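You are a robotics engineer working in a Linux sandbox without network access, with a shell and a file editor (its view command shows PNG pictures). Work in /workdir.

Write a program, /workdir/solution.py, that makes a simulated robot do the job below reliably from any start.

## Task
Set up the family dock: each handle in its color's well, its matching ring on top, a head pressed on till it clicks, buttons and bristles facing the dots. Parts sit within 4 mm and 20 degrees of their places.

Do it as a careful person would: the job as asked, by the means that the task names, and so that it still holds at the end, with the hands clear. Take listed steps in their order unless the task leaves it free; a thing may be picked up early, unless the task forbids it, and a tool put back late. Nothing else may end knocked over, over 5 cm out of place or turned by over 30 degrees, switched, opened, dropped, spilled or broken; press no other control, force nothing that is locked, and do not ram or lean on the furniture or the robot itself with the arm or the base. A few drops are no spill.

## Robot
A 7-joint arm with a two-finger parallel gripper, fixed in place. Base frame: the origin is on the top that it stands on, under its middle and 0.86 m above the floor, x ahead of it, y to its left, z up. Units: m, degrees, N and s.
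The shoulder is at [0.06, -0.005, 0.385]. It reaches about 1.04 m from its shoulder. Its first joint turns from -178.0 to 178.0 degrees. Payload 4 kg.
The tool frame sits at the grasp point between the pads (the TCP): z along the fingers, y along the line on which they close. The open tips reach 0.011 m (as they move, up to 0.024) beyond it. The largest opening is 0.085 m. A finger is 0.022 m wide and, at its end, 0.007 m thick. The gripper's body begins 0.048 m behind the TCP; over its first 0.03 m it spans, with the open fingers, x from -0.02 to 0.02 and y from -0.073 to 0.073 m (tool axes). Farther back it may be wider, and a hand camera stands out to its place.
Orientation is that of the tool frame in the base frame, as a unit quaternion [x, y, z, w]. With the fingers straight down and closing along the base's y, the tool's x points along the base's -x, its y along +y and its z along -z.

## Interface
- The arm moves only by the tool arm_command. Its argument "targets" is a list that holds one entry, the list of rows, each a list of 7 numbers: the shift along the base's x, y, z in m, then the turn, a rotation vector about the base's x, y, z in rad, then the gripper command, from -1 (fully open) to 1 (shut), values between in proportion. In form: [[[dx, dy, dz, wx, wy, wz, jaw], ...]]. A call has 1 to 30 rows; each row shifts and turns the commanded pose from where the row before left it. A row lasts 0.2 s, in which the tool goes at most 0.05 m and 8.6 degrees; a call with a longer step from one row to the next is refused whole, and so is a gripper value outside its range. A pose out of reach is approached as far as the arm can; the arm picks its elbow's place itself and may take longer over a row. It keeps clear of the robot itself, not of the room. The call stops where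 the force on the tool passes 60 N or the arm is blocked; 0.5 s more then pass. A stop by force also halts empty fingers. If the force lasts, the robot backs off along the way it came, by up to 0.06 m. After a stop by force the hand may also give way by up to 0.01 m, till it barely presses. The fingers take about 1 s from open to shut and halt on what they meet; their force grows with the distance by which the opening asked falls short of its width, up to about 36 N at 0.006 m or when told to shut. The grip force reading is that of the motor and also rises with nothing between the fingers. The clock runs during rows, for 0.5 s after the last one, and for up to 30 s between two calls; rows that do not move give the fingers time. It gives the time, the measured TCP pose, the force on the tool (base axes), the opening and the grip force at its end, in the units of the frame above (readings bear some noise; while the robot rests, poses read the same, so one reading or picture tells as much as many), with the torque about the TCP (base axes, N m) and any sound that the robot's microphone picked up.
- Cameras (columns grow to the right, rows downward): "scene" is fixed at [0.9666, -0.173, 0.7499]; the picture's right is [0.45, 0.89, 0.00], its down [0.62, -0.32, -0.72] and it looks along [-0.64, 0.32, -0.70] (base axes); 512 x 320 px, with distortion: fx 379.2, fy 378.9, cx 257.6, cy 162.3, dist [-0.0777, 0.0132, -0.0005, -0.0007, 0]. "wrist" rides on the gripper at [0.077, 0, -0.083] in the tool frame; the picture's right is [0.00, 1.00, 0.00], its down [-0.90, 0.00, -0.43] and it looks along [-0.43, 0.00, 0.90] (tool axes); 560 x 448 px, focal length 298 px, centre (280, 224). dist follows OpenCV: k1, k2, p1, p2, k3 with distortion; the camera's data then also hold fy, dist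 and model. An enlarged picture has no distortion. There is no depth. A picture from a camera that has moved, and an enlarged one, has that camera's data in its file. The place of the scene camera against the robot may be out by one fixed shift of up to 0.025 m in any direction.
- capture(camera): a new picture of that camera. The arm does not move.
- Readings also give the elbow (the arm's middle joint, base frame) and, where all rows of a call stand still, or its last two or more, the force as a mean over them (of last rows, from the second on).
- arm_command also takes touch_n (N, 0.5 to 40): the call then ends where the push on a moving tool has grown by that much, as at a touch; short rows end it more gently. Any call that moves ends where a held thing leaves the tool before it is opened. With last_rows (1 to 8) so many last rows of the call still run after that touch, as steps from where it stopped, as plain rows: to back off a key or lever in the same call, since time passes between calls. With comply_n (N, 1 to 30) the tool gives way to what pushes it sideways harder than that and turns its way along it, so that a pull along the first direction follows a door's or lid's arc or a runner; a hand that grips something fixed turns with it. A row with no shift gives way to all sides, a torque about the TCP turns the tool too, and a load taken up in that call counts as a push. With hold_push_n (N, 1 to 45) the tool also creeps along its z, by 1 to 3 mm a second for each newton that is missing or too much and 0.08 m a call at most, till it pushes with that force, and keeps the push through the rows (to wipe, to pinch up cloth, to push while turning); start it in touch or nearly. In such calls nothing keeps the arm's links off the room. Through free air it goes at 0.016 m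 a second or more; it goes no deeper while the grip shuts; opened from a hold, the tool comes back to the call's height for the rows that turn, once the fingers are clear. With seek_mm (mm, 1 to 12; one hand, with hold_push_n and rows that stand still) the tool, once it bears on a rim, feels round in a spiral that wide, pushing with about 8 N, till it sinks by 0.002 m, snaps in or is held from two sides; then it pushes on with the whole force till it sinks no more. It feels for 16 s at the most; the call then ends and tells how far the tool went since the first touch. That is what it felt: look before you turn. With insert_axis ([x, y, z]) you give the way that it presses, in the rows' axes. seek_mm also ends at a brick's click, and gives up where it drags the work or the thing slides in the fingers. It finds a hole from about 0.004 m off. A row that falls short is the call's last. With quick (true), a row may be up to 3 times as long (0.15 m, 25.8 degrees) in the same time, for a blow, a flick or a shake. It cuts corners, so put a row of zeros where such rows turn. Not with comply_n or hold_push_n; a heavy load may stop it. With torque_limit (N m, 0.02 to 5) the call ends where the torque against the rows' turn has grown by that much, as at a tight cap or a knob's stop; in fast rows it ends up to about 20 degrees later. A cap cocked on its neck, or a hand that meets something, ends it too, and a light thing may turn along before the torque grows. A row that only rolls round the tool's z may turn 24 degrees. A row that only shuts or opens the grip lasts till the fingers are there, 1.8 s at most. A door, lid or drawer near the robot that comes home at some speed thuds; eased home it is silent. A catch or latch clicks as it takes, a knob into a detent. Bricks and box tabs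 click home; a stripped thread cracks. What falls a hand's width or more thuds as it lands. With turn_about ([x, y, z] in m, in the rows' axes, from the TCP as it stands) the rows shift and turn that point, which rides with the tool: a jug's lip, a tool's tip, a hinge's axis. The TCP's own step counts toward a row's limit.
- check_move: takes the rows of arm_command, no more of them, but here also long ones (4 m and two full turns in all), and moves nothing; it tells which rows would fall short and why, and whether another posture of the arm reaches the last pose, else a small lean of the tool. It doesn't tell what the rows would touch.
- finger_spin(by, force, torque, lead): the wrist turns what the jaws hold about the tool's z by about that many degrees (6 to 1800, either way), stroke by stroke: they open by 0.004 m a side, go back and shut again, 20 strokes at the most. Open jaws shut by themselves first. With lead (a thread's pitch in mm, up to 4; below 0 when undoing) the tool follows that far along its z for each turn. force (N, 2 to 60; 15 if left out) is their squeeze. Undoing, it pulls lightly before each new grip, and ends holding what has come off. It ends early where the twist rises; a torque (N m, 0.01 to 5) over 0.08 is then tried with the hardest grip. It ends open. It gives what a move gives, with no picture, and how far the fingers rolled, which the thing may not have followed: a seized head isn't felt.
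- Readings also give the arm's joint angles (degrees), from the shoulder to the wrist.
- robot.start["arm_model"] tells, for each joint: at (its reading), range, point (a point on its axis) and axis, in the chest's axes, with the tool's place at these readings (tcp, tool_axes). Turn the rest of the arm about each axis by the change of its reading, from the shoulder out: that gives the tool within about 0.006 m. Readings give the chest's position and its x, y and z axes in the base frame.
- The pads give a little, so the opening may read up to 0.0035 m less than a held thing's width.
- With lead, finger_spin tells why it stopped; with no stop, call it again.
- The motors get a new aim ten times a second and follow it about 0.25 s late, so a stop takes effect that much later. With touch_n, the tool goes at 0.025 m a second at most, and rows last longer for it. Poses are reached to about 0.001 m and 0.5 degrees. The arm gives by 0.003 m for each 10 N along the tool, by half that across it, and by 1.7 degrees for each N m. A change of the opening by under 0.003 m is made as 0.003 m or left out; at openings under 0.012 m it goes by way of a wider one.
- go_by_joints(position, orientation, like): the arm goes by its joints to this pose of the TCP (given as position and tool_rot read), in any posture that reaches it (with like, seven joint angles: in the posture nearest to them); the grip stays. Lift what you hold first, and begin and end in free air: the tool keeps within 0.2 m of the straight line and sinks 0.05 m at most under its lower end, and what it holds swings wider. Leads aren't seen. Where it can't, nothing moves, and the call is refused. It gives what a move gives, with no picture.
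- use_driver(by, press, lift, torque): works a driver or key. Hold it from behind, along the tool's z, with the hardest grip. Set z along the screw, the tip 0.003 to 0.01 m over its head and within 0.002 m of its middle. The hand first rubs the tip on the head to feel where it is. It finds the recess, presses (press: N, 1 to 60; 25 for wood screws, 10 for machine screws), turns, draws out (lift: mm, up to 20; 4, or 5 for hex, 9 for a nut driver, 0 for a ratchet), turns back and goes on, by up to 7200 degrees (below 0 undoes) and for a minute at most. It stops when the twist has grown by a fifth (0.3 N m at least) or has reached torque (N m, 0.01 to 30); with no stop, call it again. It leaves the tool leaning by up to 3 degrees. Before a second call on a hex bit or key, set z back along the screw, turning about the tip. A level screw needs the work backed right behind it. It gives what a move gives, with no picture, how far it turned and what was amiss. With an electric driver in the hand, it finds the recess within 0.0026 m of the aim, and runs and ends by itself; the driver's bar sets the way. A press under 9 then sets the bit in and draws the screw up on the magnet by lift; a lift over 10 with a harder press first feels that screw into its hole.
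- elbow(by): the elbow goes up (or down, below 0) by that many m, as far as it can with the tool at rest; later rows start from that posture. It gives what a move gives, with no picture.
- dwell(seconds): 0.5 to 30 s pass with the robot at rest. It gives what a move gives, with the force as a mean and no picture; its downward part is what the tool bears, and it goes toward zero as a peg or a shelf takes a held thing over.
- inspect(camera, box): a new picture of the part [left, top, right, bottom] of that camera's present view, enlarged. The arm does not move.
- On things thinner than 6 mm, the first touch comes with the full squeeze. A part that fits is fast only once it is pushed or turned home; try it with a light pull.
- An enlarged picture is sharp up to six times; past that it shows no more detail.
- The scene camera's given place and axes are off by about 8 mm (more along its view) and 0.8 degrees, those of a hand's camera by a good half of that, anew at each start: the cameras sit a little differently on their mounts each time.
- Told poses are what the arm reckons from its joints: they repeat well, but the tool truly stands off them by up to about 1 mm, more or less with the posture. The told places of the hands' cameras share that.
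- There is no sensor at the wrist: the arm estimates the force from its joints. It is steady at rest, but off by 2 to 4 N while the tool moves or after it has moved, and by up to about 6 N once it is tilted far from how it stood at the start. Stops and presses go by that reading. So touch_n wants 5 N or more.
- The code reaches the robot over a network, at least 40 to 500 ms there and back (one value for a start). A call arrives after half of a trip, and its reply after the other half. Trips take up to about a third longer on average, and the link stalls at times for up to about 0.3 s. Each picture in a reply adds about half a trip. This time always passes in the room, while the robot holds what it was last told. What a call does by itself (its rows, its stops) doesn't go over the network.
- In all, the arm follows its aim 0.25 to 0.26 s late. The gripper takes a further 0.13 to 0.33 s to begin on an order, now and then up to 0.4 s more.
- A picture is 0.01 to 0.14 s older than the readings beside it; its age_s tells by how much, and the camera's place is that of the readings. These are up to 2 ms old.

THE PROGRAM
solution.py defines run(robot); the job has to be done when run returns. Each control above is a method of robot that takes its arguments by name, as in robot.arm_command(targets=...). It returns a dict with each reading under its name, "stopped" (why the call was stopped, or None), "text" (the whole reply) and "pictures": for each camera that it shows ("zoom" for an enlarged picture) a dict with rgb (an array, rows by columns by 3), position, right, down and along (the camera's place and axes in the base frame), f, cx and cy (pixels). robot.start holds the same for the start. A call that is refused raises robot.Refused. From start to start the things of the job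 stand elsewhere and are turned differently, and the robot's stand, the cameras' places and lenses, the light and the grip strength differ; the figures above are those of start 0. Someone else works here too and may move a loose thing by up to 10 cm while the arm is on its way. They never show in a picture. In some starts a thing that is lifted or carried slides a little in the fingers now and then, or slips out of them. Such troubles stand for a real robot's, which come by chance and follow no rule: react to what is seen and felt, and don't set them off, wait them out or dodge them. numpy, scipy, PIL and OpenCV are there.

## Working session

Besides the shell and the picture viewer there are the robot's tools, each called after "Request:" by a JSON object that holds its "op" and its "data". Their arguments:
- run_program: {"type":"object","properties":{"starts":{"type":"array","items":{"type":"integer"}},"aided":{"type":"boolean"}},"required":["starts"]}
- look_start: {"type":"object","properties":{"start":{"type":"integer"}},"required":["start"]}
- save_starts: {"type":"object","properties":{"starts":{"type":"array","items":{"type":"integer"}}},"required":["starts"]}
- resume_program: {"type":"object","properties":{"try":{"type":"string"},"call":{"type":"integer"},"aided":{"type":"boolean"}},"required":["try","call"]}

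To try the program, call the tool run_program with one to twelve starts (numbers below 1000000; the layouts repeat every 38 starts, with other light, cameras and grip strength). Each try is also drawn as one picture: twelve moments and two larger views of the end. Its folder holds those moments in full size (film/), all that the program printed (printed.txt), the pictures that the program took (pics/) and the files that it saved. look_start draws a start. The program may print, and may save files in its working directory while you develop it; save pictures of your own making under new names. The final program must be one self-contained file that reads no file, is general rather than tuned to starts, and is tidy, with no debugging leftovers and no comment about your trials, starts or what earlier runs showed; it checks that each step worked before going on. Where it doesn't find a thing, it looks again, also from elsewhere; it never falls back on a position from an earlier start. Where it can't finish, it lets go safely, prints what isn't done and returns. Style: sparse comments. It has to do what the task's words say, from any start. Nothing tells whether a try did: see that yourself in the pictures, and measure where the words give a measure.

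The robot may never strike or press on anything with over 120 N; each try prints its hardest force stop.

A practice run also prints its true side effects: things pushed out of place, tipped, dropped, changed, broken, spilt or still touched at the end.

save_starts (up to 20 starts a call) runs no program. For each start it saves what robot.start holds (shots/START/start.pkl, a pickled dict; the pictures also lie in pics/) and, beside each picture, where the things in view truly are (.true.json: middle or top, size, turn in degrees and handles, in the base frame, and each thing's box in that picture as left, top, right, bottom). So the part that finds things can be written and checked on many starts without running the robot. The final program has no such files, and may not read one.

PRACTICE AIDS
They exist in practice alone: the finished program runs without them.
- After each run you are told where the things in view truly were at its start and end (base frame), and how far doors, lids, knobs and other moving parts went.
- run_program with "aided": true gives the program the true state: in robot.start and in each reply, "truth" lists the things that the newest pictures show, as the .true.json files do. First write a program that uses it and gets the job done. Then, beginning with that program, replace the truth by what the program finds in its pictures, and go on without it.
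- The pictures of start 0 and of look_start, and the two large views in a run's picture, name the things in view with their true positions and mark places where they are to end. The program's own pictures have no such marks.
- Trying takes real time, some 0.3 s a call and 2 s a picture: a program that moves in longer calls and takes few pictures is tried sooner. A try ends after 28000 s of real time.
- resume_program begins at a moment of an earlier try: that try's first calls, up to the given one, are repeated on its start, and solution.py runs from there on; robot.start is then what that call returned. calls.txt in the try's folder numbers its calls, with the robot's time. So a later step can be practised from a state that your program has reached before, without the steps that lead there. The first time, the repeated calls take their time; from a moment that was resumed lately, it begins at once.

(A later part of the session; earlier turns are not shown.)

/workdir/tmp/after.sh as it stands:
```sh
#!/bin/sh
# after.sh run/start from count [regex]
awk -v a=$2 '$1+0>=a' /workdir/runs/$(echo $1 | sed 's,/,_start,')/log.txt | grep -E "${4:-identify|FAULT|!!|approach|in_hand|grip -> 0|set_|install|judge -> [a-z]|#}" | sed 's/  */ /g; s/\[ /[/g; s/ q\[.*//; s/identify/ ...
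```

Request:
{"op": "run_program", "data": {"starts": [61,63,105,110,116,124,130,137,143,150,171,199], "aided": true}}

```text
start 61: the program ran to its end; ended at 447 s after 327 calls; force stops 0; side effects: none; picture: runs/021_start61/film.png
truly, at the start (base frame, m): pink brush handle middle [0.31, 0.2, 0.084], turned 0.0 degrees; pink marker ring middle [0.441, 0.365, 0.004], turned 25.0 degrees; blue brush handle middle [0.31, 0.295, 0.084], turned 0.0 degrees; blue marker ring middle [0.286, 0.149, 0.016], turned -40.0 degrees; green brush handle middle [0.245, 0.295, 0.084], turned 0.0 degrees; green marker ring middle [0.775, 0.192, 0.004], turned -172.0 degrees; purple brush handle middle [0.245, 0.2, 0.084], turned 0.0 degrees; purple marker ring middle [0.386, 0.159, 0.016], turned 86.0 degrees; new brush head middle [0.65, 0.178, 0.05], turned 0.0 degrees; new brush head middle [0.715, 0.178, 0.05], turned 0.0 degrees; new brush head middle [0.65, 0.322, 0.05], turned 0.0 degrees; new brush head middle [0.715, 0.322, 0.05], turned 0.0 degrees; brush washer plug middle [0.34, 0.677, 0.192], turned 0.0 degrees; battery charger plug middle [0.28, 0.677, 0.192], turned 0.0 degrees; shaker cradle middle [0.452, 0.455, 0.049], turned to -0.0 degrees (shut 0.0, open 8.0); charger switch middle [0.26, 0.465, 0.027], turned to -0.0 degrees (shut 0.0, open 50.0)
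truly, at the end (base frame, m): pink brush handle middle [0.397, 0.285, 0.094], turned -1.0 degrees; pink marker ring middle [0.397, 0.286, 0.144], turned -113.0 degrees; blue brush handle middle [0.453, 0.286, 0.094], turned 2.0 degrees; blue marker ring middle [0.453, 0.286, 0.144], turned -175.0 degrees; green brush handle middle [0.508, 0.286, 0.094], turned 3.0 degrees; green marker ring middle [0.508, 0.286, 0.144], turned 149.0 degrees; purple brush handle middle [0.564, 0.286, 0.094], turned 2.0 degrees; purple marker ring middle [0.565, 0.286, 0.144], turned -5.0 degrees; new brush head middle [0.453, 0.284, 0.186], turned 8.0 degrees; new brush head middle [0.397, 0.283, 0.186], turned 8.0 degrees; new brush head middle [0.564, 0.284, 0.186], turned 0.0 degrees; new brush head middle [0.508, 0.284, 0.186], turned -7.0 degrees; family dock middle [0.48, 0.279, 0.028], turned 0.0 degrees; toothbrush parts board middle [0.48, 0.245, 0.015], turned 0.0 degrees; brush washer key middle [0.62, 0.41, 0.038], slid to -0.0 (shut 0.0, open 0.003); shaker start key middle [0.435, 0.41, 0.035], slid to -0.0 (shut 0.0, open 0.003)
truly, parts that move: shaker cradle turns from 0 (shut) to 8 (open) degrees: -0 at the start, -0 to -0 on the way, -0 at the end; charger switch turns from 0 (shut) to 50 (open) degrees: -0 at the start, -0 to -0 on the way, -0 at the end; shaker start key slides from 0 (shut) to 3 (open) mm: -0 at the start, -0 to -0 on the way, -0 at the end; brush washer key slides from 0 (shut) to 3 (open) mm: -0 at the start, -0 to -0 on the way, -0 at the end; nail lamp timer key slides from 0 (shut) to 3 (open) mm: -0 at the start, -0 to -0 on the way, -0 at the end; flosser switch turns from 0 (shut) to 50 (open) degrees: -0 at the start, -0 to -0 on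 the way, -0 at the end
The dock is set up.

start 63: the program ran to its end; ended at 543 s after 338 calls; force stops 0; side effects: none; picture: runs/021_start63/film.png
truly, at the start (base frame, m): pink brush handle middle [0.31, 0.2, 0.084], turned 0.0 degrees; pink marker ring middle [0.713, 0.272, 0.016], turned -157.0 degrees; blue brush handle middle [0.31, 0.295, 0.084], turned 0.0 degrees; blue marker ring middle [0.608, 0.166, 0.016], turned -138.0 degrees; green brush handle middle [0.245, 0.295, 0.084], turned 0.0 degrees; green marker ring middle [0.51, 0.34, 0.016], turned 44.0 degrees; purple brush handle middle [0.245, 0.2, 0.084], turned 0.0 degrees; purple marker ring middle [0.316, 0.344, 0.016], turned -22.0 degrees; new brush head middle [0.65, 0.178, 0.05], turned 0.0 degrees; new brush head middle [0.715, 0.178, 0.05], turned 0.0 degrees; new brush head middle [0.65, 0.322, 0.05], turned 0.0 degrees; new brush head middle [0.715, 0.322, 0.05], turned 0.0 degrees; family dock middle [0.48, 0.278, 0.028], turned 0.0 degrees; toothbrush parts board middle [0.48, 0.245, 0.015], turned 0.0 degrees
truly, at the end (base frame, m): pink brush handle middle [0.397, 0.285, 0.094], turned 6.0 degrees; pink marker ring middle [0.398, 0.285, 0.144], turned 73.0 degrees; blue brush handle middle [0.452, 0.286, 0.094], turned 2.0 degrees; blue marker ring middle [0.453, 0.286, 0.144], turned 165.0 degrees; green brush handle middle [0.508, 0.285, 0.094], turned -2.0 degrees; green marker ring middle [0.509, 0.286, 0.144], turned -67.0 degrees; purple brush handle middle [0.563, 0.285, 0.094], turned 2.0 degrees; purple marker ring middle [0.564, 0.286, 0.144], turned -155.0 degrees; new brush head middle [0.453, 0.284, 0.186], turned 8.0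 degrees; new brush head middle [0.397, 0.283, 0.186], turned 7.0 degrees; new brush head middle [0.563, 0.284, 0.186], turned -5.0 degrees; new brush head middle [0.508, 0.284, 0.186], turned -7.0 degrees; family dock middle [0.48, 0.278, 0.028], turned 0.0 degrees; toothbrush parts board middle [0.48, 0.245, 0.015], turned 0.0 degrees; brush washer key middle [0.62, 0.41, 0.038], slid to -0.0 (shut 0.0, open 0.003); shaker start key middle [0.435, 0.41, 0.035], slid to -0.0 (shut 0.0, open 0.003)
truly, parts that move: shaker start key slides from 0 (shut) to 3 (open) mm: -0 at the start, -0 to -0 on the way, -0 at the end; brush washer key slides from 0 (shut) to 3 (open) mm: -0 at the start, -0 to -0 on the way, -0 at the end; shaker cradle turns from 0 (shut) to 8 (open) degrees: -0 at the start, -0 to -0 on the way, -0 at the end; charger switch turns from 0 (shut) to 50 (open) degrees: -0 at the start, -0 to -0 on the way, -0 at the end
The dock is set up.

start 105: the program ran to its end; ended at 570 s after 365 calls; force stops 0; side effects: none; picture: runs/021_start105/film.png
truly, at the start (base frame, m): pink brush handle middle [0.26, 0.2, 0.084], turned 0.0 degrees; pink marker ring middle [0.488, 0.179, 0.016], turned -15.0 degrees; blue brush handle middle [0.26, 0.295, 0.084], turned 0.0 degrees; blue marker ring middle [0.706, 0.192, 0.011], turned -147.0 degrees; green brush handle middle [0.195, 0.295, 0.084], turned 0.0 degrees; green marker ring middle [0.396, 0.372, 0.004], turned -139.0 degrees; purple brush handle middle [0.195, 0.2, 0.084], turned 0.0 degrees; purple marker ring middle [0.47, 0.133, 0.004], turned -90.0 degrees; new brush head middle [0.6, 0.177, 0.05], turned 0.0 degrees; new brush head middle [0.665, 0.178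, 0.05], turned 0.0 degrees; new brush head middle [0.6, 0.321, 0.05], turned 0.0 degrees; new brush head middle [0.665, 0.322, 0.05], turned 0.0 degrees; family dock middle [0.43, 0.278, 0.028], turned 0.0 degrees; toothbrush parts board middle [0.43, 0.245, 0.015], turned 0.0 degrees; brush washer key middle [0.57, 0.41, 0.038], slid to -0.0 (shut 0.0, open 0.003); shaker start key middle [0.385, 0.41, 0.035], slid to -0.0 (shut 0.0, open 0.003)
truly, at the end (base frame, m): pink brush handle middle [0.345, 0.285, 0.094], turned 6.0 degrees; pink marker ring middle [0.346, 0.286, 0.144], turned 138.0 degrees; blue brush handle middle [0.403, 0.285, 0.094], turned 1.0 degrees; blue marker ring middle [0.402, 0.285, 0.144], turned 67.0 degrees; green brush handle middle [0.458, 0.285, 0.094], turned 1.0 degrees; green marker ring middle [0.459, 0.285, 0.144], turned -66.0 degrees; purple brush handle middle [0.513, 0.285, 0.094], turned 1.0 degrees; purple marker ring middle [0.514, 0.285, 0.144], turned 139.0 degrees; new brush head middle [0.403, 0.284, 0.186], turned 7.0 degrees; new brush head middle [0.346, 0.284, 0.186], turned 7.0 degrees; new brush head middle [0.513, 0.283, 0.186], turned 0.0 degrees; new brush head middle [0.458, 0.283, 0.186], turned 6.0 degrees; family dock middle [0.43, 0.278, 0.028], turned 0.0 degrees; toothbrush parts board middle [0.43, 0.245, 0.015], turned 0.0 degrees; brush washer key middle [0.57, 0.41, 0.038], slid to -0.0 (shut 0.0, open 0.003); shaker start key middle [0.385, 0.41, 0.035], slid to -0.0 (shut 0.0, open 0.003)
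truly, parts that move: brush washer key slides from 0 (shut) to 3 (open) mm: -0 at the start, -0 to -0 on the way, -0 at the end; shaker start key slides from 0 (shut) to 3 (open) mm: -0 at the start, -0 to -0 on the way, -0 at the end; shaker cradle turns from 0 (shut) to 8 (open) degrees: -0 at the start, -0 to -0 on the way, -0 at the end; soap drawer slides from 0 (shut) to 630 (open) mm: 0 at the start, 0 to 0 on the way, 0 at the end
The dock is set up.

start 110: the program ran to its end; ended at 481 s after 334 calls; force stops 0; side effects: none; picture: runs/021_start110/film.png
truly, at the start (base frame, m): pink brush handle middle [0.078, 0.361, 0.084], turned 45.0 degrees; pink marker ring middle [0.337, 0.721, 0.016], turned -59.0 degrees; blue brush handle middle [0.011, 0.428, 0.084], turned 45.0 degrees; blue marker ring middle [0.331, 0.656, 0.016], turned 44.0 degrees; green brush handle middle [-0.035, 0.382, 0.084], turned 45.0 degrees; green marker ring middle [0.292, 0.48, 0.004], turned 138.0 degrees; purple brush handle middle [0.032, 0.315, 0.084], turned 45.0 degrees; purple marker ring middle [0.175, 0.657, 0.016], turned 26.0 degrees; new brush head middle [0.334, 0.585, 0.05], turned 45.0 degrees; new brush head middle [0.38, 0.631, 0.05], turned 45.0 degrees; new brush head middle [0.232, 0.687, 0.05], turned 45.0 degrees; new brush head middle [0.278, 0.733, 0.05], turned 45.0 degrees; family dock middle [0.143, 0.536, 0.028], turned 45.0 degrees; toothbrush parts board middle [0.166, 0.513, 0.015], turned 45.0 degrees; shaker start key middle [0.018, 0.598, 0.035], slid to -0.0 (shut 0.0, open 0.003); shaker cradle middle [-0.002, 0.641, 0.049], turned to -0.0 degrees (shut 0.0, open 8.0)
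truly, at the end (base frame, m): pink brush handle middle [0.079, 0.483, 0.094], turned 47.0 degrees; pink marker ring middle [0.078, 0.484, 0.144], turned 19.0 degrees; blue brush handle middle [0.118, 0.522, 0.094], turned 50.0 degrees; blue marker ring middle [0.119, 0.522, 0.144], turned 109.0 degrees; green brush handle middle [0.158, 0.561, 0.094], turned 43.0 degrees; green marker ring middle [0.158, 0.561, 0.144], turned 177.0 degrees; purple brush handle middle [0.197, 0.601, 0.094], turned 48.0 degrees; purple marker ring middle [0.197, 0.602, 0.144], turned 68.0 degrees; new brush head middle [0.12, 0.521, 0.186], turned 52.0 degrees; new brush head middle [0.08, 0.482, 0.186], turned 50.0 degrees; new brush head middle [0.198, 0.6, 0.186], turned 40.0 degrees; new brush head middle [0.159, 0.56, 0.186], turned 40.0 degrees; family dock middle [0.143, 0.536, 0.028], turned 45.0 degrees; toothbrush parts board middle [0.166, 0.513, 0.015], turned 45.0 degrees; brush washer key middle [0.148, 0.728, 0.038], slid to -0.0 (shut 0.0, open 0.003); shaker start key middle [0.018, 0.598, 0.035], slid to -0.0 (shut 0.0, open 0.003)
truly, parts that move: shaker start key slides from 0 (shut) to 3 (open) mm: -0 at the start, -0 to -0 on the way, -0 at the end; shaker cradle turns from 0 (shut) to 8 (open) degrees: -0 at the start, -0 to -0 on the way, -0 at the end; brush washer key slides from 0 (shut) to 3 (open) mm: -0 at the start, -0 to -0 on the way, -0 at the end; charger switch turns from 0 (shut) to 50 (open) degrees: -0 at the start, -0 to -0 on the way, -0 at the end; nail lamp timer key slides from 0 (shut) to 3 (open) mm: -0 at the start, -0 to -0 on the way, -0 at the end; flosser switch turns from 0 (shut) to 50 (open) degrees: -0 at the start, -0 to -0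 on the way, -0 at the end
The dock is set up.

start 116: the program ran to its end; ended at 535 s after 370 calls; force stops 0; side effects: none; picture: runs/021_start116/film.png
truly, at the start (base frame, m): pink brush handle middle [0.26, 0.2, 0.084], turned 0.0 degrees; pink marker ring middle [0.68, 0.252, 0.016], turned 70.0 degrees; blue brush handle middle [0.26, 0.295, 0.084], turned 0.0 degrees; green brush handle middle [0.195, 0.295, 0.084], turned 0.0 degrees; green marker ring middle [0.484, 0.356, 0.004], turned -110.0 degrees; purple brush handle middle [0.195, 0.2, 0.084], turned 0.0 degrees; new brush head middle [0.6, 0.177, 0.05], turned 0.0 degrees; new brush head middle [0.665, 0.178, 0.05], turned 0.0 degrees; new brush head middle [0.6, 0.321, 0.05], turned 0.0 degrees; new brush head middle [0.665, 0.322, 0.05], turned 0.0 degrees; family dock middle [0.43, 0.278, 0.028], turned 0.0 degrees; toothbrush parts board middle [0.43, 0.245, 0.015], turned 0.0 degrees; brush washer key middle [0.57, 0.41, 0.038], slid to -0.0 (shut 0.0, open 0.003); shaker start key middle [0.385, 0.41, 0.035], slid to -0.0 (shut 0.0, open 0.003); shaker cradle middle [0.402, 0.455, 0.049], turned to -0.0 degrees (shut 0.0, open 8.0); rechargeable battery middle [0.446, 0.486, 0.058], turned 90.0 degrees
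truly, at the end (base frame, m): pink brush handle middle [0.347, 0.286, 0.094], turned 1.0 degrees; pink marker ring middle [0.347, 0.286, 0.144], turned -112.0 degrees; blue brush handle middle [0.402, 0.286, 0.094], turned 6.0 degrees; blue marker ring middle [0.403, 0.286, 0.144], turned -160.0 degrees; green brush handle middle [0.459, 0.286, 0.094], turned 2.0 degrees; green marker ring middle [0.459, 0.286, 0.144], turned -86.0 degrees; purple brush handle middle [0.515, 0.286, 0.094], turned 2.0 degrees; purple marker ring middle [0.515, 0.286, 0.144], turned -43.0 degrees; new brush head middle [0.403, 0.284, 0.186], turned 8.0 degrees; new brush head middle [0.347, 0.285, 0.186], turned 8.0 degrees; new brush head middle [0.515, 0.285, 0.186], turned 0.0 degrees; new brush head middle [0.459, 0.284, 0.186], turned 8.0 degrees; family dock middle [0.43, 0.279, 0.028], turned 0.0 degrees; toothbrush parts board middle [0.43, 0.245, 0.015], turned 0.0 degrees; brush washer key middle [0.57, 0.41, 0.038], slid to -0.0 (shut 0.0, open 0.003); shaker start key middle [0.385, 0.41, 0.035], slid to -0.0 (shut 0.0, open 0.003)
truly, parts that move: brush washer key slides from 0 (shut) to 3 (open) mm: -0 at the start, -0 to -0 on the way, -0 at the end; shaker start key slides from 0 (shut) to 3 (open) mm: -0 at the start, -0 to -0 on the way, -0 at the end; shaker cradle turns from 0 (shut) to 8 (open) degrees: -0 at the start, -0 to -0 on the way, -0 at the end; charger switch turns from 0 (shut) to 50 (open) degrees: -0 at the start, -0 to -0 on the way, -0 at the end; flosser switch turns from 0 (shut) to 50 (open) degrees: -0 at the start, -0 to -0 on the way, -0 at the end
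Trouble: the arm was stopped (stopped in row 3: the held thing left the tool; the commanded pose is now the measured one)
The dock is set up.

start 124: the program ran to its end; ended at 467 s after 331 calls; force stops 0; side effects: none; picture: runs/021_start124/film.png
truly, at the start (base frame, m): pink brush handle middle [0.113, 0.325, 0.084], turned 45.0 degrees; pink marker ring middle [0.03, 0.472, 0.004], turned -68.0 degrees; blue brush handle middle [0.046, 0.392, 0.084], turned 45.0 degrees; blue marker ring middle [0.296, 0.527, 0.016], turned 180.0 degrees; green brush handle middle [0.0, 0.346, 0.084], turned 45.0 degrees; green marker ring middle [0.226, 0.381, 0.016], turned 74.0 degrees; purple brush handle middle [0.067, 0.279, 0.084], turned 45.0 degrees; purple marker ring middle [0.135, 0.551, 0.016], turned 125.0 degrees; new brush head middle [0.37, 0.55, 0.05], turned 45.0 degrees; new brush head middle [0.416, 0.596, 0.05], turned 45.0 degrees; new brush head middle [0.268, 0.651, 0.05], turned 45.0 degrees; new brush head middle [0.314, 0.697, 0.05], turned 45.0 degrees; family dock middle [0.178, 0.501, 0.028], turned 45.0 degrees; toothbrush parts board middle [0.202, 0.477, 0.015], turned 45.0 degrees
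truly, at the end (base frame, m): pink brush handle middle [0.114, 0.448, 0.094], turned 44.0 degrees; pink marker ring middle [0.114, 0.448, 0.144], turned 158.0 degrees; blue brush handle middle [0.153, 0.487, 0.094], turned 49.0 degrees; blue marker ring middle [0.154, 0.487, 0.144], turned -152.0 degrees; green brush handle middle [0.193, 0.526, 0.094], turned 44.0 degrees; green marker ring middle [0.193, 0.526, 0.144], turned 24.0 degrees; purple brush handle middle [0.232, 0.567, 0.094], turned 52.0 degrees; purple marker ring middle [0.233, 0.567, 0.144], turned -8.0 degrees; new brush head middle [0.155, 0.486, 0.186], turned 51.0 degrees; new brush head middle [0.115, 0.447, 0.186], turned 50.0 degrees; new brush head middle [0.234, 0.565, 0.186], turned 45.0 degrees; new brush head middle [0.194, 0.525, 0.186], turned 41.0 degrees; family dock middle [0.178, 0.501, 0.028], turned 45.0 degrees; toothbrush parts board middle [0.202, 0.477, 0.015], turned 45.0 degrees; brush washer key middle [0.184, 0.693, 0.038], slid to -0.0 (shut 0.0, open 0.003); shaker start key middle [0.053, 0.562, 0.035], slid to -0.0 (shut 0.0, open 0.003)
truly, parts that move: brush washer key slides from 0 (shut) to 3 (open) mm: -0 at the start, -0 to -0 on the way, -0 at the end; shaker start key slides from 0 (shut) to 3 (open) mm: -0 at the start, -0 to -0 on the way, -0 at the end; shaker cradle turns from 0 (shut) to 8 (open) degrees: -0 at the start, -0 to -0 on the way, -0 at the end; charger switch turns from 0 (shut) to 50 (open) degrees: -0 at the start, -0 to -0 on the way, -0 at the end
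The dock is set up.

start 130: the program ran to its end; ended at 431 s after 321 calls; force stops 0; side effects: none; picture: runs/021_start130/film.png
truly, at the start (base frame, m): pink brush handle middle [0.31, 0.2, 0.084], turned 0.0 degrees; pink marker ring middle [0.734, 0.246, 0.016], turned 12.0 degrees; blue brush handle middle [0.31, 0.295, 0.084], turned 0.0 degrees; blue marker ring middle [0.348, 0.131, 0.004], turned -169.0 degrees; green brush handle middle [0.245, 0.295, 0.084], turned 0.0 degrees; green marker ring middle [0.74, 0.131, 0.004], turned 21.0 degrees; purple brush handle middle [0.245, 0.2, 0.084], turned 0.0 degrees; purple marker ring middle [0.656, 0.259, 0.016], turned 106.0 degrees; new brush head middle [0.65, 0.178, 0.05], turned 0.0 degrees; new brush head middle [0.715, 0.178, 0.05], turned 0.0 degrees; new brush head middle [0.65, 0.322, 0.05], turned 0.0 degrees; new brush head middle [0.715, 0.322, 0.05], turned 0.0 degrees; toothbrush parts board middle [0.48, 0.245, 0.015], turned 0.0 degrees; family dock middle [0.48, 0.278, 0.028], turned 0.0 degrees
truly, at the end (base frame, m): pink brush handle middle [0.396, 0.284, 0.094], turned 2.0 degrees; pink marker ring middle [0.397, 0.285, 0.144], turned 82.0 degrees; blue brush handle middle [0.453, 0.286, 0.094], turned 2.0 degrees; blue marker ring middle [0.453, 0.286, 0.144], turned 61.0 degrees; green brush handle middle [0.509, 0.285, 0.094], turned -1.0 degrees; green marker ring middle [0.509, 0.285, 0.144], turned -115.0 degrees; purple brush handle middle [0.565, 0.285, 0.094], turned 3.0 degrees; purple marker ring middle [0.565, 0.285, 0.144], turned -42.0 degrees; new brush head middle [0.453, 0.284, 0.186], turned 8.0 degrees; new brush head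 middle [0.397, 0.283, 0.186], turned 7.0 degrees; new brush head middle [0.565, 0.283, 0.186], turned 1.0 degrees; new brush head middle [0.508, 0.283, 0.186], turned -3.0 degrees; family dock middle [0.48, 0.278, 0.028], turned 0.0 degrees; toothbrush parts board middle [0.48, 0.245, 0.015], turned 0.0 degrees; brush washer key middle [0.62, 0.41, 0.038], slid to -0.0 (shut 0.0, open 0.003); shaker start key middle [0.435, 0.41, 0.035], slid to -0.0 (shut 0.0, open 0.003)
truly, parts that move: shaker start key slides from 0 (shut) to 3 (open) mm: -0 at the start, -0 to -0 on the way, -0 at the end; brush washer key slides from 0 (shut) to 3 (open) mm: -0 at the start, -0 to -0 on the way, -0 at the end; shaker cradle turns from 0 (shut) to 8 (open) degrees: -0 at the start, -0 to -0 on the way, -0 at the end; charger switch turns from 0 (shut) to 50 (open) degrees: -0 at the start, -0 to -0 on the way, -0 at the end
The dock is set up.

start 137: the program ran to its end; ended at 778 s after 497 calls; force stops 0; side effects: none; picture: runs/021_start137/film.png
truly, at the start (base frame, m): pink brush handle middle [0.31, 0.2, 0.084], turned 0.0 degrees; pink marker ring middle [0.441, 0.365, 0.004], turned 25.0 degrees; blue brush handle middle [0.31, 0.295, 0.084], turned 0.0 degrees; blue marker ring middle [0.286, 0.149, 0.016], turned -40.0 degrees; green brush handle middle [0.245, 0.295, 0.084], turned 0.0 degrees; green marker ring middle [0.775, 0.192, 0.004], turned -172.0 degrees; purple brush handle middle [0.245, 0.2, 0.084], turned 0.0 degrees; purple marker ring middle [0.386, 0.159, 0.016], turned 86.0 degrees; new brush head middle [0.65, 0.178, 0.05], turned 0.0 degrees; new brush head middle [0.715, 0.178, 0.05], turned 0.0 degrees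; new brush head middle [0.65, 0.322, 0.05], turned 0.0 degrees; new brush head middle [0.715, 0.322, 0.05], turned 0.0 degrees; family dock middle [0.48, 0.278, 0.028], turned 0.0 degrees; shaker start key middle [0.435, 0.41, 0.035], slid to -0.0 (shut 0.0, open 0.003); toothbrush parts board middle [0.48, 0.245, 0.015], turned 0.0 degrees; shaker cradle middle [0.452, 0.455, 0.049], turned to -0.0 degrees (shut 0.0, open 8.0)
truly, at the end (base frame, m): pink brush handle middle [0.396, 0.286, 0.094], turned 0.0 degrees; pink marker ring middle [0.396, 0.286, 0.144], turned -109.0 degrees; blue brush handle middle [0.453, 0.285, 0.094], turned 2.0 degrees; blue marker ring middle [0.454, 0.285, 0.144], turned -175.0 degrees; green brush handle middle [0.507, 0.285, 0.094], turned 2.0 degrees; green marker ring middle [0.508, 0.284, 0.144], turned 146.0 degrees; purple brush handle middle [0.563, 0.285, 0.094], turned 1.0 degrees; purple marker ring middle [0.564, 0.285, 0.144], turned -6.0 degrees; new brush head middle [0.582, 0.234, 0.05], turned 66.0 degrees; new brush head middle [0.453, 0.283, 0.186], turned 7.0 degrees; new brush head middle [0.563, 0.283, 0.186], turned 0.0 degrees; new brush head middle [0.507, 0.283, 0.186], turned -7.0 degrees; family dock middle [0.48, 0.278, 0.028], turned 0.0 degrees; toothbrush parts board middle [0.48, 0.245, 0.015], turned 0.0 degrees; brush washer key middle [0.62, 0.41, 0.038], slid to -0.0 (shut 0.0, open 0.003); shaker start key middle [0.435, 0.41, 0.035], slid to -0.0 (shut 0.0, open 0.003)
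truly, parts that move: shaker start key slides from 0 (shut) to 3 (open) mm: -0 at the start, -0 to -0 on the way, -0 at the end; shaker cradle turns from 0 (shut) to 8 (open) degrees: -0 at the start, -0 to -0 on the way, -0 at the end; charger switch turns from 0 (shut) to 50 (open) degrees: -0 at the start, -0 to -0 on the way, -0 at the end; nail lamp timer key slides from 0 (shut) to 3 (open) mm: -0 at the start, -0 to -0 on the way, -0 at the end; brush washer key slides from 0 (shut) to 3 (open) mm: -0 at the start, -0 to -0 on the way, -0 at the end; flosser switch turns from 0 (shut) to 50 (open) degrees: -0 at the start, -0 to -0 on the way, -0 at the end
Trouble: the arm did not arrive (stopped in row 12: the held thing left the tool; the commanded pose is now the measured one)
Trouble: the hand cannot get at the white head
Trouble: the hand cannot get at the white head
Trouble: the hand cannot get at the white head
Trouble: the hand cannot get at the white head
Trouble: the hand cannot get at the white head
Trouble: the hand cannot get at the white head
Trouble: the hand cannot get at the white head
Trouble: the hand cannot get at the white head
Trouble: the hand cannot get at the white head
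Trouble: the hand cannot get at the white head
Trouble: the hand cannot get at the white head
Trouble: the hand cannot get at the white head
Trouble: the hand cannot get at the white head
Trouble: the hand cannot get at the white head
Not done: the white head is not in its seat

start 143: the program ran to its end; ended at 520 s after 363 calls; force stops 0; side effects: none; picture: runs/021_start143/film.png
truly, at the start (base frame, m): pink brush handle middle [0.26, 0.2, 0.084], turned 0.0 degrees; pink marker ring middle [0.488, 0.179, 0.016], turned -15.0 degrees; blue brush handle middle [0.26, 0.295, 0.084], turned 0.0 degrees; blue marker ring middle [0.706, 0.192, 0.011], turned -147.0 degrees; green brush handle middle [0.195, 0.295, 0.084], turned 0.0 degrees; green marker ring middle [0.396, 0.372, 0.004], turned -139.0 degrees; purple brush handle middle [0.195, 0.2, 0.084], turned 0.0 degrees; purple marker ring middle [0.47, 0.133, 0.004], turned -90.0 degrees; new brush head middle [0.6, 0.177, 0.05], turned 0.0 degrees; new brush head middle [0.665, 0.178, 0.05], turned 0.0 degrees; new brush head middle [0.6, 0.321, 0.05], turned 0.0 degrees; new brush head middle [0.665, 0.322, 0.05], turned 0.0 degrees
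truly, at the end (base frame, m): pink brush handle middle [0.346, 0.285, 0.094], turned 0.0 degrees; pink marker ring middle [0.346, 0.285, 0.144], turned -63.0 degrees; blue brush handle middle [0.401, 0.285, 0.094], turned 3.0 degrees; blue marker ring middle [0.402, 0.285, 0.144], turned 69.0 degrees; green brush handle middle [0.458, 0.286, 0.094], turned 5.0 degrees; green marker ring middle [0.458, 0.286, 0.144], turned -2.0 degrees; purple brush handle middle [0.514, 0.285, 0.094], turned 4.0 degrees; purple marker ring middle [0.515, 0.285, 0.144], turned 137.0 degrees; new brush head middle [0.402, 0.283, 0.186], turned 7.0 degrees; new brush head middle [0.346, 0.283, 0.186], turned 5.0 degrees; new brush head middle [0.514, 0.283, 0.186], turned 1.0 degrees; new brush head middle [0.458, 0.284, 0.186], turned 7.0 degrees; family dock middle [0.43, 0.278, 0.028], turned 0.0 degrees; toothbrush parts board middle [0.43, 0.245, 0.015], turned 0.0 degrees; brush washer key middle [0.57, 0.41, 0.038], slid to -0.0 (shut 0.0, open 0.003); shaker start key middle [0.385, 0.41, 0.035], slid to -0.0 (shut 0.0, open 0.003)
truly, parts that move: shaker start key slides from 0 (shut) to 3 (open) mm: -0 at the start, -0 to -0 on the way, -0 at the end; shaker cradle turns from 0 (shut) to 8 (open) degrees: -0 at the start, -0 to -0 on the way, -0 at the end; brush washer key slides from 0 (shut) to 3 (open) mm: -0 at the start, -0 to -0 on the way, -0 at the end
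The dock is set up.

start 150: the program ran to its end; ended at 624 s after 384 calls; force stops 0; side effects: none; picture: runs/021_start150/film.png
truly, at the start (base frame, m): pink brush handle middle [0.31, 0.2, 0.084], turned 0.0 degrees; pink marker ring middle [0.408, 0.358, 0.004], turned -70.0 degrees; blue brush handle middle [0.31, 0.295, 0.084], turned 0.0 degrees; blue marker ring middle [0.677, 0.247, 0.016], turned 130.0 degrees; green brush handle middle [0.245, 0.295, 0.084], turned 0.0 degrees; green marker ring middle [0.35, 0.153, 0.016], turned 24.0 degrees; purple brush handle middle [0.245, 0.2, 0.084], turned 0.0 degrees; purple marker ring middle [0.729, 0.26, 0.016], turned -122.0 degrees; new brush head middle [0.65, 0.177, 0.05], turned 0.0 degrees; new brush head middle [0.715, 0.177, 0.05], turned 0.0 degrees; new brush head middle [0.65, 0.321, 0.05], turned 0.0 degrees; new brush head middle [0.715, 0.321, 0.05], turned 0.0 degrees; shaker start key middle [0.435, 0.41, 0.035], slid to -0.0 (shut 0.0, open 0.003); shaker cradle middle [0.452, 0.455, 0.049], turned to -0.0 degrees (shut 0.0, open 8.0); family dock middle [0.48, 0.278, 0.028], turned 0.0 degrees; rechargeable battery middle [0.496, 0.486, 0.058], turned 90.0 degrees
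truly, at the end (base frame, m): pink brush handle middle [0.396, 0.285, 0.094], turned 3.0 degrees; pink marker ring middle [0.396, 0.285, 0.144], turned 157.0 degrees; blue brush handle middle [0.452, 0.286, 0.094], turned 7.0 degrees; blue marker ring middle [0.452, 0.286, 0.144], turned -1.0 degrees; green brush handle middle [0.508, 0.285, 0.094], turned 3.0 degrees; green marker ring middle [0.509, 0.285, 0.144], turned 77.0 degrees; purple brush handle middle [0.564, 0.285, 0.094], turned 6.0 degrees; purple marker ring middle [0.564, 0.286, 0.144], turned 114.0 degrees; new brush head middle [0.452, 0.284, 0.186], turned 7.0 degrees; new brush head middle [0.396, 0.284, 0.186], turned 5.0 degrees; new brush head middle [0.564, 0.283, 0.186], turned 1.0 degrees; new brush head middle [0.508, 0.284, 0.186], turned -2.0 degrees; family dock middle [0.48, 0.278, 0.028], turned 0.0 degrees; toothbrush parts board middle [0.48, 0.245, 0.015], turned 0.0 degrees; brush washer key middle [0.62, 0.41, 0.038], slid to -0.0 (shut 0.0, open 0.003); shaker start key middle [0.435, 0.41, 0.035], slid to -0.0 (shut 0.0, open 0.003)
truly, parts that move: shaker start key slides from 0 (shut) to 3 (open) mm: -0 at the start, -0 to -0 on the way, -0 at the end; shaker cradle turns from 0 (shut) to 8 (open) degrees: -0 at the start, -0 to -0 on the way, -0 at the end; brush washer key slides from 0 (shut) to 3 (open) mm: -0 at the start, -0 to -0 on the way, -0 at the end; charger switch turns from 0 (shut) to 50 (open) degrees: -0 at the start, -0 to -0 on the way, -0 at the end; nail lamp timer key slides from 0 (shut) to 3 (open) mm: -0 at the start, -0 to -0 on the way, -0 at the end
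Trouble: the arm did not arrive (stopped in row 12: the held thing left the tool; the commanded pose is now the measured one)
The dock is set up.

start 171: the program ran to its end; ended at 429 s after 318 calls; force stops 0; side effects: none; picture: runs/021_start171/film.png
truly, at the start (base frame, m): pink brush handle middle [0.078, 0.361, 0.084], turned 45.0 degrees; pink marker ring middle [0.318, 0.625, 0.016], turned -89.0 degrees; blue brush handle middle [0.011, 0.428, 0.084], turned 45.0 degrees; blue marker ring middle [0.305, 0.679, 0.016], turned -47.0 degrees; green brush handle middle [-0.035, 0.382, 0.084], turned 45.0 degrees; green marker ring middle [0.212, 0.423, 0.016], turned 149.0 degrees; purple brush handle middle [0.032, 0.315, 0.084], turned 45.0 degrees; purple marker ring middle [0.012, 0.497, 0.016], turned -79.0 degrees; new brush head middle [0.334, 0.585, 0.05], turned 45.0 degrees; new brush head middle [0.38, 0.631, 0.05], turned 45.0 degrees; new brush head middle [0.232, 0.687, 0.05], turned 45.0 degrees; new brush head middle [0.278, 0.733, 0.05], turned 45.0 degrees; charger switch middle [-0.145, 0.512, 0.027], turned to -0.0 degrees (shut 0.0, open 50.0); shaker start key middle [0.018, 0.598, 0.035], slid to -0.0 (shut 0.0, open 0.003); battery charger plug middle [-0.28, 0.676, 0.192], turned 45.0 degrees; shaker cradle middle [-0.002, 0.641, 0.049], turned to -0.0 degrees (shut 0.0, open 8.0)
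truly, at the end (base frame, m): pink brush handle middle [0.079, 0.483, 0.094], turned 45.0 degrees; pink marker ring middle [0.079, 0.484, 0.144], turned 136.0 degrees; blue brush handle middle [0.119, 0.522, 0.094], turned 45.0 degrees; blue marker ring middle [0.119, 0.522, 0.144], turned 15.0 degrees; green brush handle middle [0.158, 0.562, 0.094], turned 47.0 degrees; green marker ring middle [0.158, 0.562, 0.144], turned -141.0 degrees; purple brush handle middle [0.198, 0.601, 0.094], turned 47.0 degrees; purple marker ring middle [0.198, 0.602, 0.144], turned 158.0 degrees; new brush head middle [0.12, 0.521, 0.186], turned 52.0 degrees; new brush head middle [0.08, 0.482, 0.186], turned 54.0 degrees; new brush head middle [0.199, 0.6, 0.186], turned 45.0 degrees; new brush head middle [0.159, 0.56, 0.186], turned 39.0 degrees; family dock middle [0.143, 0.536, 0.028], turned 45.0 degrees; toothbrush parts board middle [0.166, 0.513, 0.015], turned 45.0 degrees; shaker start key middle [0.018, 0.598, 0.035], slid to -0.0 (shut 0.0, open 0.003); shaker cradle middle [-0.002, 0.641, 0.049], turned to -0.0 degrees (shut 0.0, open 8.0)
truly, parts that move: charger switch turns from 0 (shut) to 50 (open) degrees: -0 at the start, -0 to -0 on the way, -0 at the end; shaker start key slides from 0 (shut) to 3 (open) mm: -0 at the start, -0 to -0 on the way, -0 at the end; shaker cradle turns from 0 (shut) to 8 (open) degrees: -0 at the start, -0 to -0 on the way, -0 at the end; brush washer key slides from 0 (shut) to 3 (open) mm: -0 at the start, -0 to -0 on the way, -0 at the end; nail lamp timer key slides from 0 (shut) to 3 (open) mm: -0 at the start, -0 to -0 on the way, -0 at the end
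The dock is set up.

start 199: the program ran to its end; ended at 765 s after 477 calls; force stops 0; side effects: tb ring pink on the floor; picture: runs/021_start199/film.png
truly, at the start (base frame, m): pink brush handle middle [0.113, 0.325, 0.084], turned 45.0 degrees; pink marker ring middle [0.123, 0.244, 0.01], turned 55.0 degrees; blue brush handle middle [0.046, 0.392, 0.084], turned 45.0 degrees; blue marker ring middle [0.399, 0.686, 0.004], turned -65.0 degrees; green brush handle middle [0.0, 0.346, 0.084], turned 45.0 degrees; green marker ring middle [-0.002, 0.435, 0.004], turned 6.0 degrees; purple brush handle middle [0.067, 0.279, 0.084], turned 45.0 degrees; purple marker ring middle [0.356, 0.506, 0.016], turned 80.0 degrees; new brush head middle [0.37, 0.55, 0.05], turned 45.0 degrees; new brush head middle [0.416, 0.596, 0.05], turned 45.0 degrees; new brush head middle [0.268, 0.651, 0.05], turned 45.0 degrees; new brush head middle [0.314, 0.697, 0.05], turned 45.0 degrees; toothbrush parts board middle [0.202, 0.477, 0.015], turned 45.0 degrees; family dock middle [0.178, 0.501, 0.028], turned 45.0 degrees
truly, at the end (base frame, m): pink brush handle middle [0.114, 0.447, 0.094], turned 46.0 degrees; blue brush handle middle [0.154, 0.485, 0.094], turned 50.0 degrees; blue marker ring middle [0.154, 0.485, 0.144], turned -105.0 degrees; green brush handle middle [0.193, 0.525, 0.094], turned 46.0 degrees; green marker ring middle [0.194, 0.525, 0.144], turned -133.0 degrees; purple brush handle middle [0.233, 0.565, 0.094], turned 52.0 degrees; purple marker ring middle [0.234, 0.565, 0.144], turned 7.0 degrees; new brush head middle [0.37, 0.55, 0.05], turned 45.0 degrees; new brush head middle [0.155, 0.485, 0.186], turned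 52.0 degrees; new brush head middle [0.235, 0.564, 0.186], turned 45.0 degrees; new brush head middle [0.194, 0.524, 0.186], turned 40.0 degrees; family dock middle [0.178, 0.501, 0.028], turned 45.0 degrees; toothbrush parts board middle [0.202, 0.477, 0.015], turned 45.0 degrees; brush washer key middle [0.184, 0.693, 0.038], slid to -0.0 (shut 0.0, open 0.003); shaker start key middle [0.053, 0.562, 0.035], slid to -0.0 (shut 0.0, open 0.003); shaker cradle middle [0.033, 0.606, 0.049], turned to -0.0 degrees (shut 0.0, open 8.0)
truly, parts that move: shaker start key slides from 0 (shut) to 3 (open) mm: -0 at the start, -0 to -0 on the way, -0 at the end; shaker cradle turns from 0 (shut) to 8 (open) degrees: -0 at the start, -0 to -0 on the way, -0 at the end; brush washer key slides from 0 (shut) to 3 (open) mm: -0 at the start, -0 to -0 on the way, -0 at the end; charger switch turns from 0 (shut) to 50 (open) degrees: -0 at the start, -0 to -0 on the way, -0 at the end; nail lamp timer key slides from 0 (shut) to 3 (open) mm: -0 at the start, -0 to -0 on the way, -0 at the end; flosser switch turns from 0 (shut) to 50 (open) degrees: -0 at the start, -0 to -0 on the way, -0 at the end
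Trouble: the arm did not arrive (stopped in row 10: the held thing left the tool; the commanded pose is now the measured one)
Trouble: the pink ring was not found
Trouble: the pink ring was not found
Not done: the pink ring is not in its seat; the white head is not in its seat
```

```bash
cd /workdir; for s in 116 137 150 199; do echo "== $s"; n=$(grep -m1 "left the tool" runs/021_start$s/log.txt | awk '{print $1}'); tmp/after.sh 021/$s $((n-6)) 22; done
```

```text
== 116
121 id purple handle q0.90 c[-235.9 -43.4 84. ] t0 y0  d[-0.1 -0.6 0.2] t0 y-0
121 approach -> cost 12 yaw 45 lean 8 open 40.0 at [5.4 0. 40.8]
124 grip -> 0 w24.1
125 # stopped in row 3: the held thing left the tool; the commanded pose is now the measured one [-0.7, -1.1, -0.8]
125 !! Trouble the arm was stopped (stopped in row 3: the held thing left the tool; the commanded pose is now the measur
126 grip -> 0 w10.9
130 install purple handle 3
133 id purple handle q0.88 c[-235.7 -42.6 84. ] t0 y0  d[-0.4 -0.4 0.2] t0 y1
133 approach -> cost 14 yaw -47 lean 0 open 40.0 at [-0. 0. 41.1]
136 grip -> 0 w24.1
140 in_hand purple handle q0.73 d[-0.1 0.4 -0.3] a0.4/0 c[85. 39.6 161.6] t0 y0  d[-0.5 0.4 -0.4] t0 y3
148 install pink ring 0
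152 id pink ring q0.99 c[249.3 5.5 16. ] t0 y0  d[-0.2 -0.3 0.2] t0 y70
152 approach -> cost 2 yaw 135 lean 0 open 32.0 at [0. 0. 22.5]
155 grip -> 0 w20.7
160 in_hand pink ring q0.89 d[0.5 0.1 -0.1] a1.0/1 c[-83.3 39.5 215.3] t1 y180  d[-0.4 -0.1 -0.2] t1 y-111
168 install blue ring 1
171 id blue ring q0.90 c[-162.4 113.5 4. ] t0 y0  d[0.3 -0.6 0.2] t0 y-30
171 approach -> cost 6 yaw 90 lean 0 open 32.0 at [-6. 0. 22.5]
174 grip -> 0 w21.6
178 in_hand blue ring q0.96 d[0.1 0.1 0.1] a0.3/1 c[-28.2 40.1 214.1] t0 y-134  d[-0.4 -0. 0.1] t0 y-165
186 install green ring 2
== 137
243 id white head q0.98 c[170.8 -65.6 49.5] t0 y0  d[0.2 -1.5 0.7] t0 y0
243 approach -> cost 11 yaw -62 lean 8 open 30.0 at [3.6 0. -6.8]
246 grip -> 0 w15.2
249 # stopped in row 12: the held thing left the tool; the commanded pose is now the measured on thud [0.4, 0.7, 0.0]
249 !! Trouble the arm did not arrive (stopped in row 12: the held thing left the tool; the commanded pose is now the me
250 grip -> 0 w0.0
263 id white head q1.00 c[235.7 -65.7 49.5] t0 y-0  d[0.3 -1. 0.7] t0 y0
264 id white head q1.00 c[101. -10.8 49.5] t0 y0  d[1.7 -0.6 0.7] t0 y66
264 install white head 1
267 id white head q0.97 c[235.8 -65.1 49.5] t0 y-2  d[0.2 -1.6 0.7] t0 y0
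267 approach -> cost 11 yaw -62 lean 8 open 30.0 at [3.6 -0. -6.8]
270 grip -> 0 w14.8
274 in_hand white head q0.95 d[0.3 0.4 -1.7] a0.0/0 c[-28.3 39.8 249.7] t0 y7  d[0.7 -1.9 1.5] t1 y7
285 # None snap [-0.1, -1.6, 17.8]
290 set_aside white head
290 !! Trouble the hand cannot get at the white head
298 id white head q1.00 c[100.5 -11.1 49.5] t0 y0  d[1.6 -0.4 0.7] t0 y66
298 set_aside white head
298 !! Trouble the hand cannot get at the white head
306 id white head q1.00 c[100.5 -11. 49.5] t0 y0  d[1.6 -0.5 0.7] t0 y66
306 set_aside white head
306 !! Trouble the hand cannot get at the white head
== 150
150 id green ring q0.95 c[-129.8 -91.7 16. ] t0 y0  d[0.4 -0. -0.2] t0 y24
150 approach -> cost 2 yaw 120 lean 0 open 32.0 at [-0. 0. 22.5]
153 grip -> 0 w22.5
156 # stopped in row 12: the held thing left the tool; the commanded pose is now the measured on thud [-1.0, -0.3, 0.4]
156 !! Trouble the arm did not arrive (stopped in row 12: the held thing left the tool; the commanded pose is now the me
157 grip -> 0 w0.0
176 id green ring q0.99 c[-97.7 -68.3 16. ] t0 y0  d[1.3 0.5 -0.2] t0 y-77
177 id white head q0.31 c[-86.6 -76.7 34.8] t37 y10  d[257.2 9.3 15. ] t0 y0
178 id white head q0.00 none
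179 id white head q1.00 c[169.3 -66.1 49.5] t0 y-0  d[1.3 -1.3 0.3] t0 y0
180 id white head q1.00 c[169.3 -66. 49.5] t0 y0  d[1.3 -1.3 0.3] t0 y0
181 id white head q0.46 c[-338.5 -33.4 11.8] t84 y-176  d[509.1 -33.9 38. ] t0 y0
182 id white head q0.42 c[-340.9 -44. 8.9] t89 y-7  d[511.5 -23.4 41. ] t0 y0
183 id white head q1.00 c[234. 77.6 49.5] t0 y0  d[1.4 -0.9 0.3] t0 y0
184 id white head q0.42 c[133.1 36.1 18.2] t94 y11  d[37.3 40.6 31.6] t0 y0
185 id white head q1.00 c[169.3 -66.1 49.5] t0 y0  d[1.2 -1.3 0.3] t0 y0
186 id white head q0.40 c[-78.3 -13.5 40.8] t86 y78  d[248.9 -53.9 9. ] t0 y0
190 id white head q0.85 c[-93.6 -43. 66.9] t28 y180  d[264.1 -24.4 -17. ] t0 y0
191 id white head q0.94 c[169.4 -65.4 49.5] t0 y-0  d[1.2 -1.9 0.3] t0 y0
192 id white head q0.45 c[-52.2 62.7 52.4] t89 y96  d[222.6 13.9 -2.6] t0 y0
193 id white head q0.45 c[-6.4 18.8 65.2] t36 y-118  d[176.8 57.9 -15.3] t0 y0
194 id white head q0.23 c[6.3 -106.9 49.5] t0 y-0  d[164.3 39.6 0.3] t0 y0
== 199
112 id pink ring q0.99 c[-219.1 -111.6 11.2] t90 y-169  d[-0.2 0.4 -1.4] t90 y10
112 approach -> cost 40 yaw 10 lean 8 open 18.0 at [-0. 0. 29.5]
115 grip -> 0 w8.0
116 set_down
118 # stopped in row 10: the held thing left the tool; the commanded pose is now the measured on thud [0.7, -0.3, -1.5]
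118 !! Trouble the arm did not arrive (stopped in row 10: the held thing left the tool; the commanded pose is now the me
119 # None thud [0.8, -0.3, -1.5]
119 grip -> 0 w0.0
138 id green ring q0.62 c[-172.6 112.5 4. ] t0 y-0  d[-1.3 0. -0.2] t0 y-39
139 id purple ring q0.98 c[130.1 -90.4 16. ] t0 y0  d[0.5 1.8 -0.2] t0 y35
140 id white head q0.09 c[70.2 -110.4 37.5] t0 y0  d[101.3 43.2 12.3] t0 y0
141 id white head q0.29 c[-39.9 49.3 24.1] t84 y24  d[209.8 27. 25.7] t0 y0
142 id white head q0.00 none
143 id white head q1.00 c[171. -67.4 49.5] t0 y-60  d[0.5 0.2 0.3] t0 y0
144 id white head q0.00 none
145 id white head q0.31 c[-108.5 -19. 81.5] t0 y0  d[280. -48.2 -31.7] t0 y0
146 id white head q0.26 c[-23.1 88.9 20. ] t90 y102  d[193. -12.5 29.8] t0 y0
147 id white head q0.00 none
148 id white head q0.59 c[235.7 76.3 49.5] t0 y0  d[-0.7 0.4 0.3] t0 y0
149 id white head q0.00 none
153 id pink ring q0.43 c[-87.6 21.9 48.4] t84 y-13  d[741.6 -491.4 -904.6] t0 y79
154 id pink ring q0.40 c[-53.1 54.2 41.7] t82 y131  d[707.1 -523.7 -897.8] t0 y79
```

View /workdir/runs/021_start199/film.png

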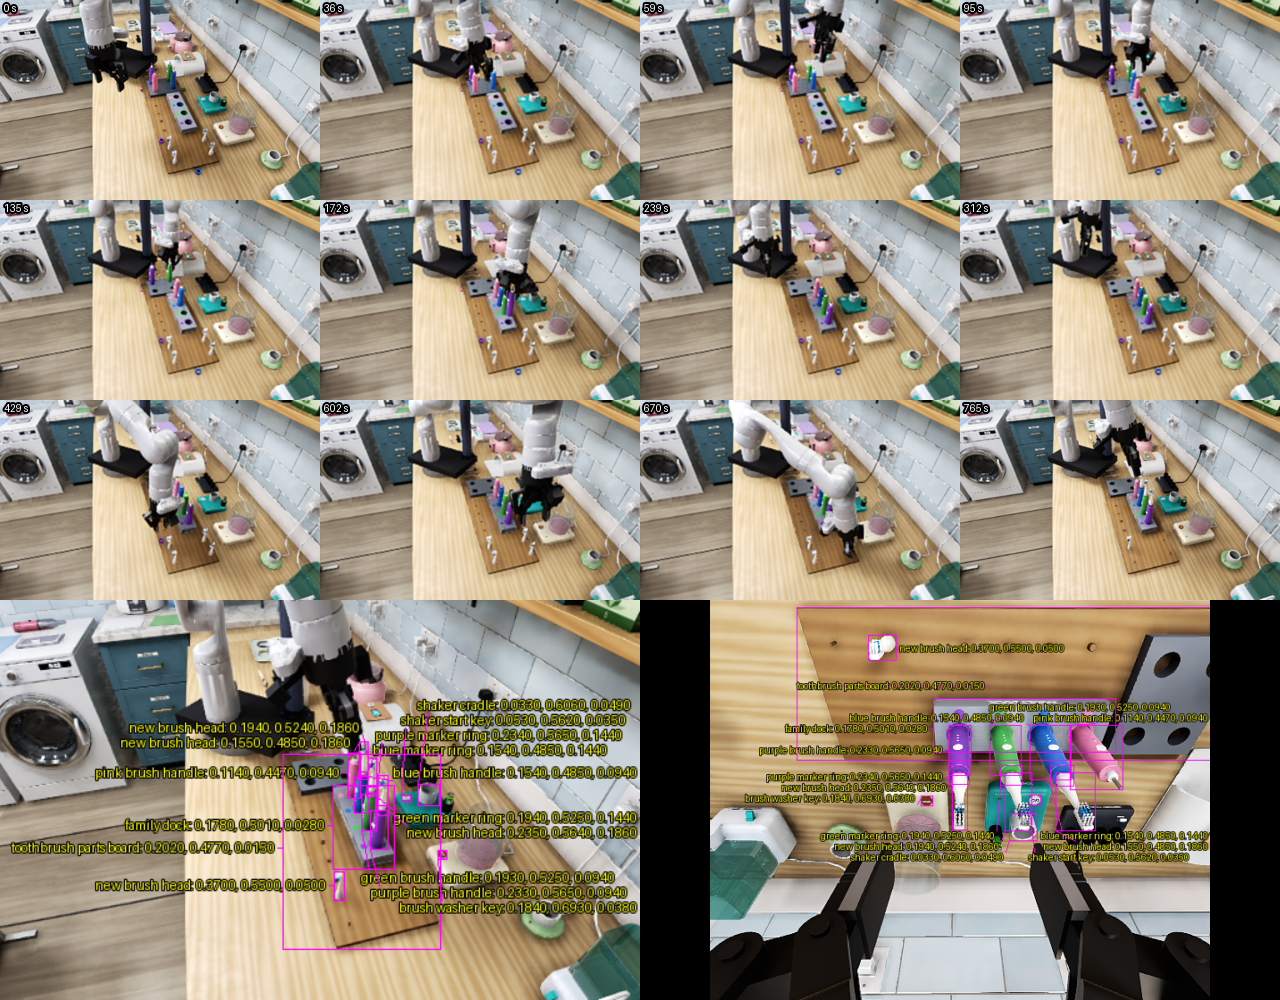

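```bash
cd /workdir; cat tmp/tp7.py; grep -h -B1 -A0 "left the tool" runs/0{13,15,17,18,20,21}_start*/log.txt | grep -c "#"; for d in runs/0{13,15,17,18,20,21}_start*; do n=$(grep -m1 "# stopped.*left the tool" $d/log.txt | awk '{print $1}'); [ -n "$n" ] && echo $d $(awk -v n=$n '$1+0<=n' $d/log.txt | grep -E "install|set_aside" | tail -1) $(grep -m1 "# stopped.*left the tool" $d/log.txt | cut -c1-34); done; ls -d runs/0{13,15,17,18,20,21}_start* | wc -l
```

```text
import sys
exec(open('/workdir/tmp/tplan.py').read().split("if __name__")[0])
exec(open('/workdir/src/e_job.py').read())
kind=sys.argv[1]
for s in map(int,sys.argv[2:]):
    B,parts=layout(s); parts=parts[:8]
    J=Job.__new__(Job); J.board=B; J.held=None; J.parts=parts
    for i,q in enumerate(parts[:4]): q.pose=J.seat('handle',i); q.well=i
    p=parts[3] if kind=='handle' else parts[4]; p.well=None
    for xy,lev in (((-60,-160),0),((60,-160),0),((60,-45),12)):
        out=[]
        for yaw in range(0,360,45):
            R=turn(Z,yaw)@turn(Y,90); p.pose=B@Pose(np.array([*xy,lev+p.radius])-R[:,2]*p.length/2,R)
            g=J.plan(p,None)
            if not g.tool: out.append('--'); continue
            hold=g.tool.inv()@p.pose; t=best_of(puttings(p,J.free_spots(p),B,hold),J.room(p),g)[1]
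            out.append(f"{'UP' if (t@hold).axis[2]>.9 else 'lay'}{g.cost:.0f}")
        print(s,xy,*out)
21
runs/015_start12 463 set_aside white head 484 # stopped in row 11: the he
runs/020_start63 253 install white head 1 262 # stopped in row 11: the he
runs/021_start116 112 install purple handle 3 125 # stopped in row 3: the hel
runs/021_start137 240 install white head 1 249 # stopped in row 12: the he
runs/021_start150 146 install green ring 2 156 # stopped in row 12: the he
runs/021_start199 109 set_aside pink ring 118 # stopped in row 10: the he
54
```

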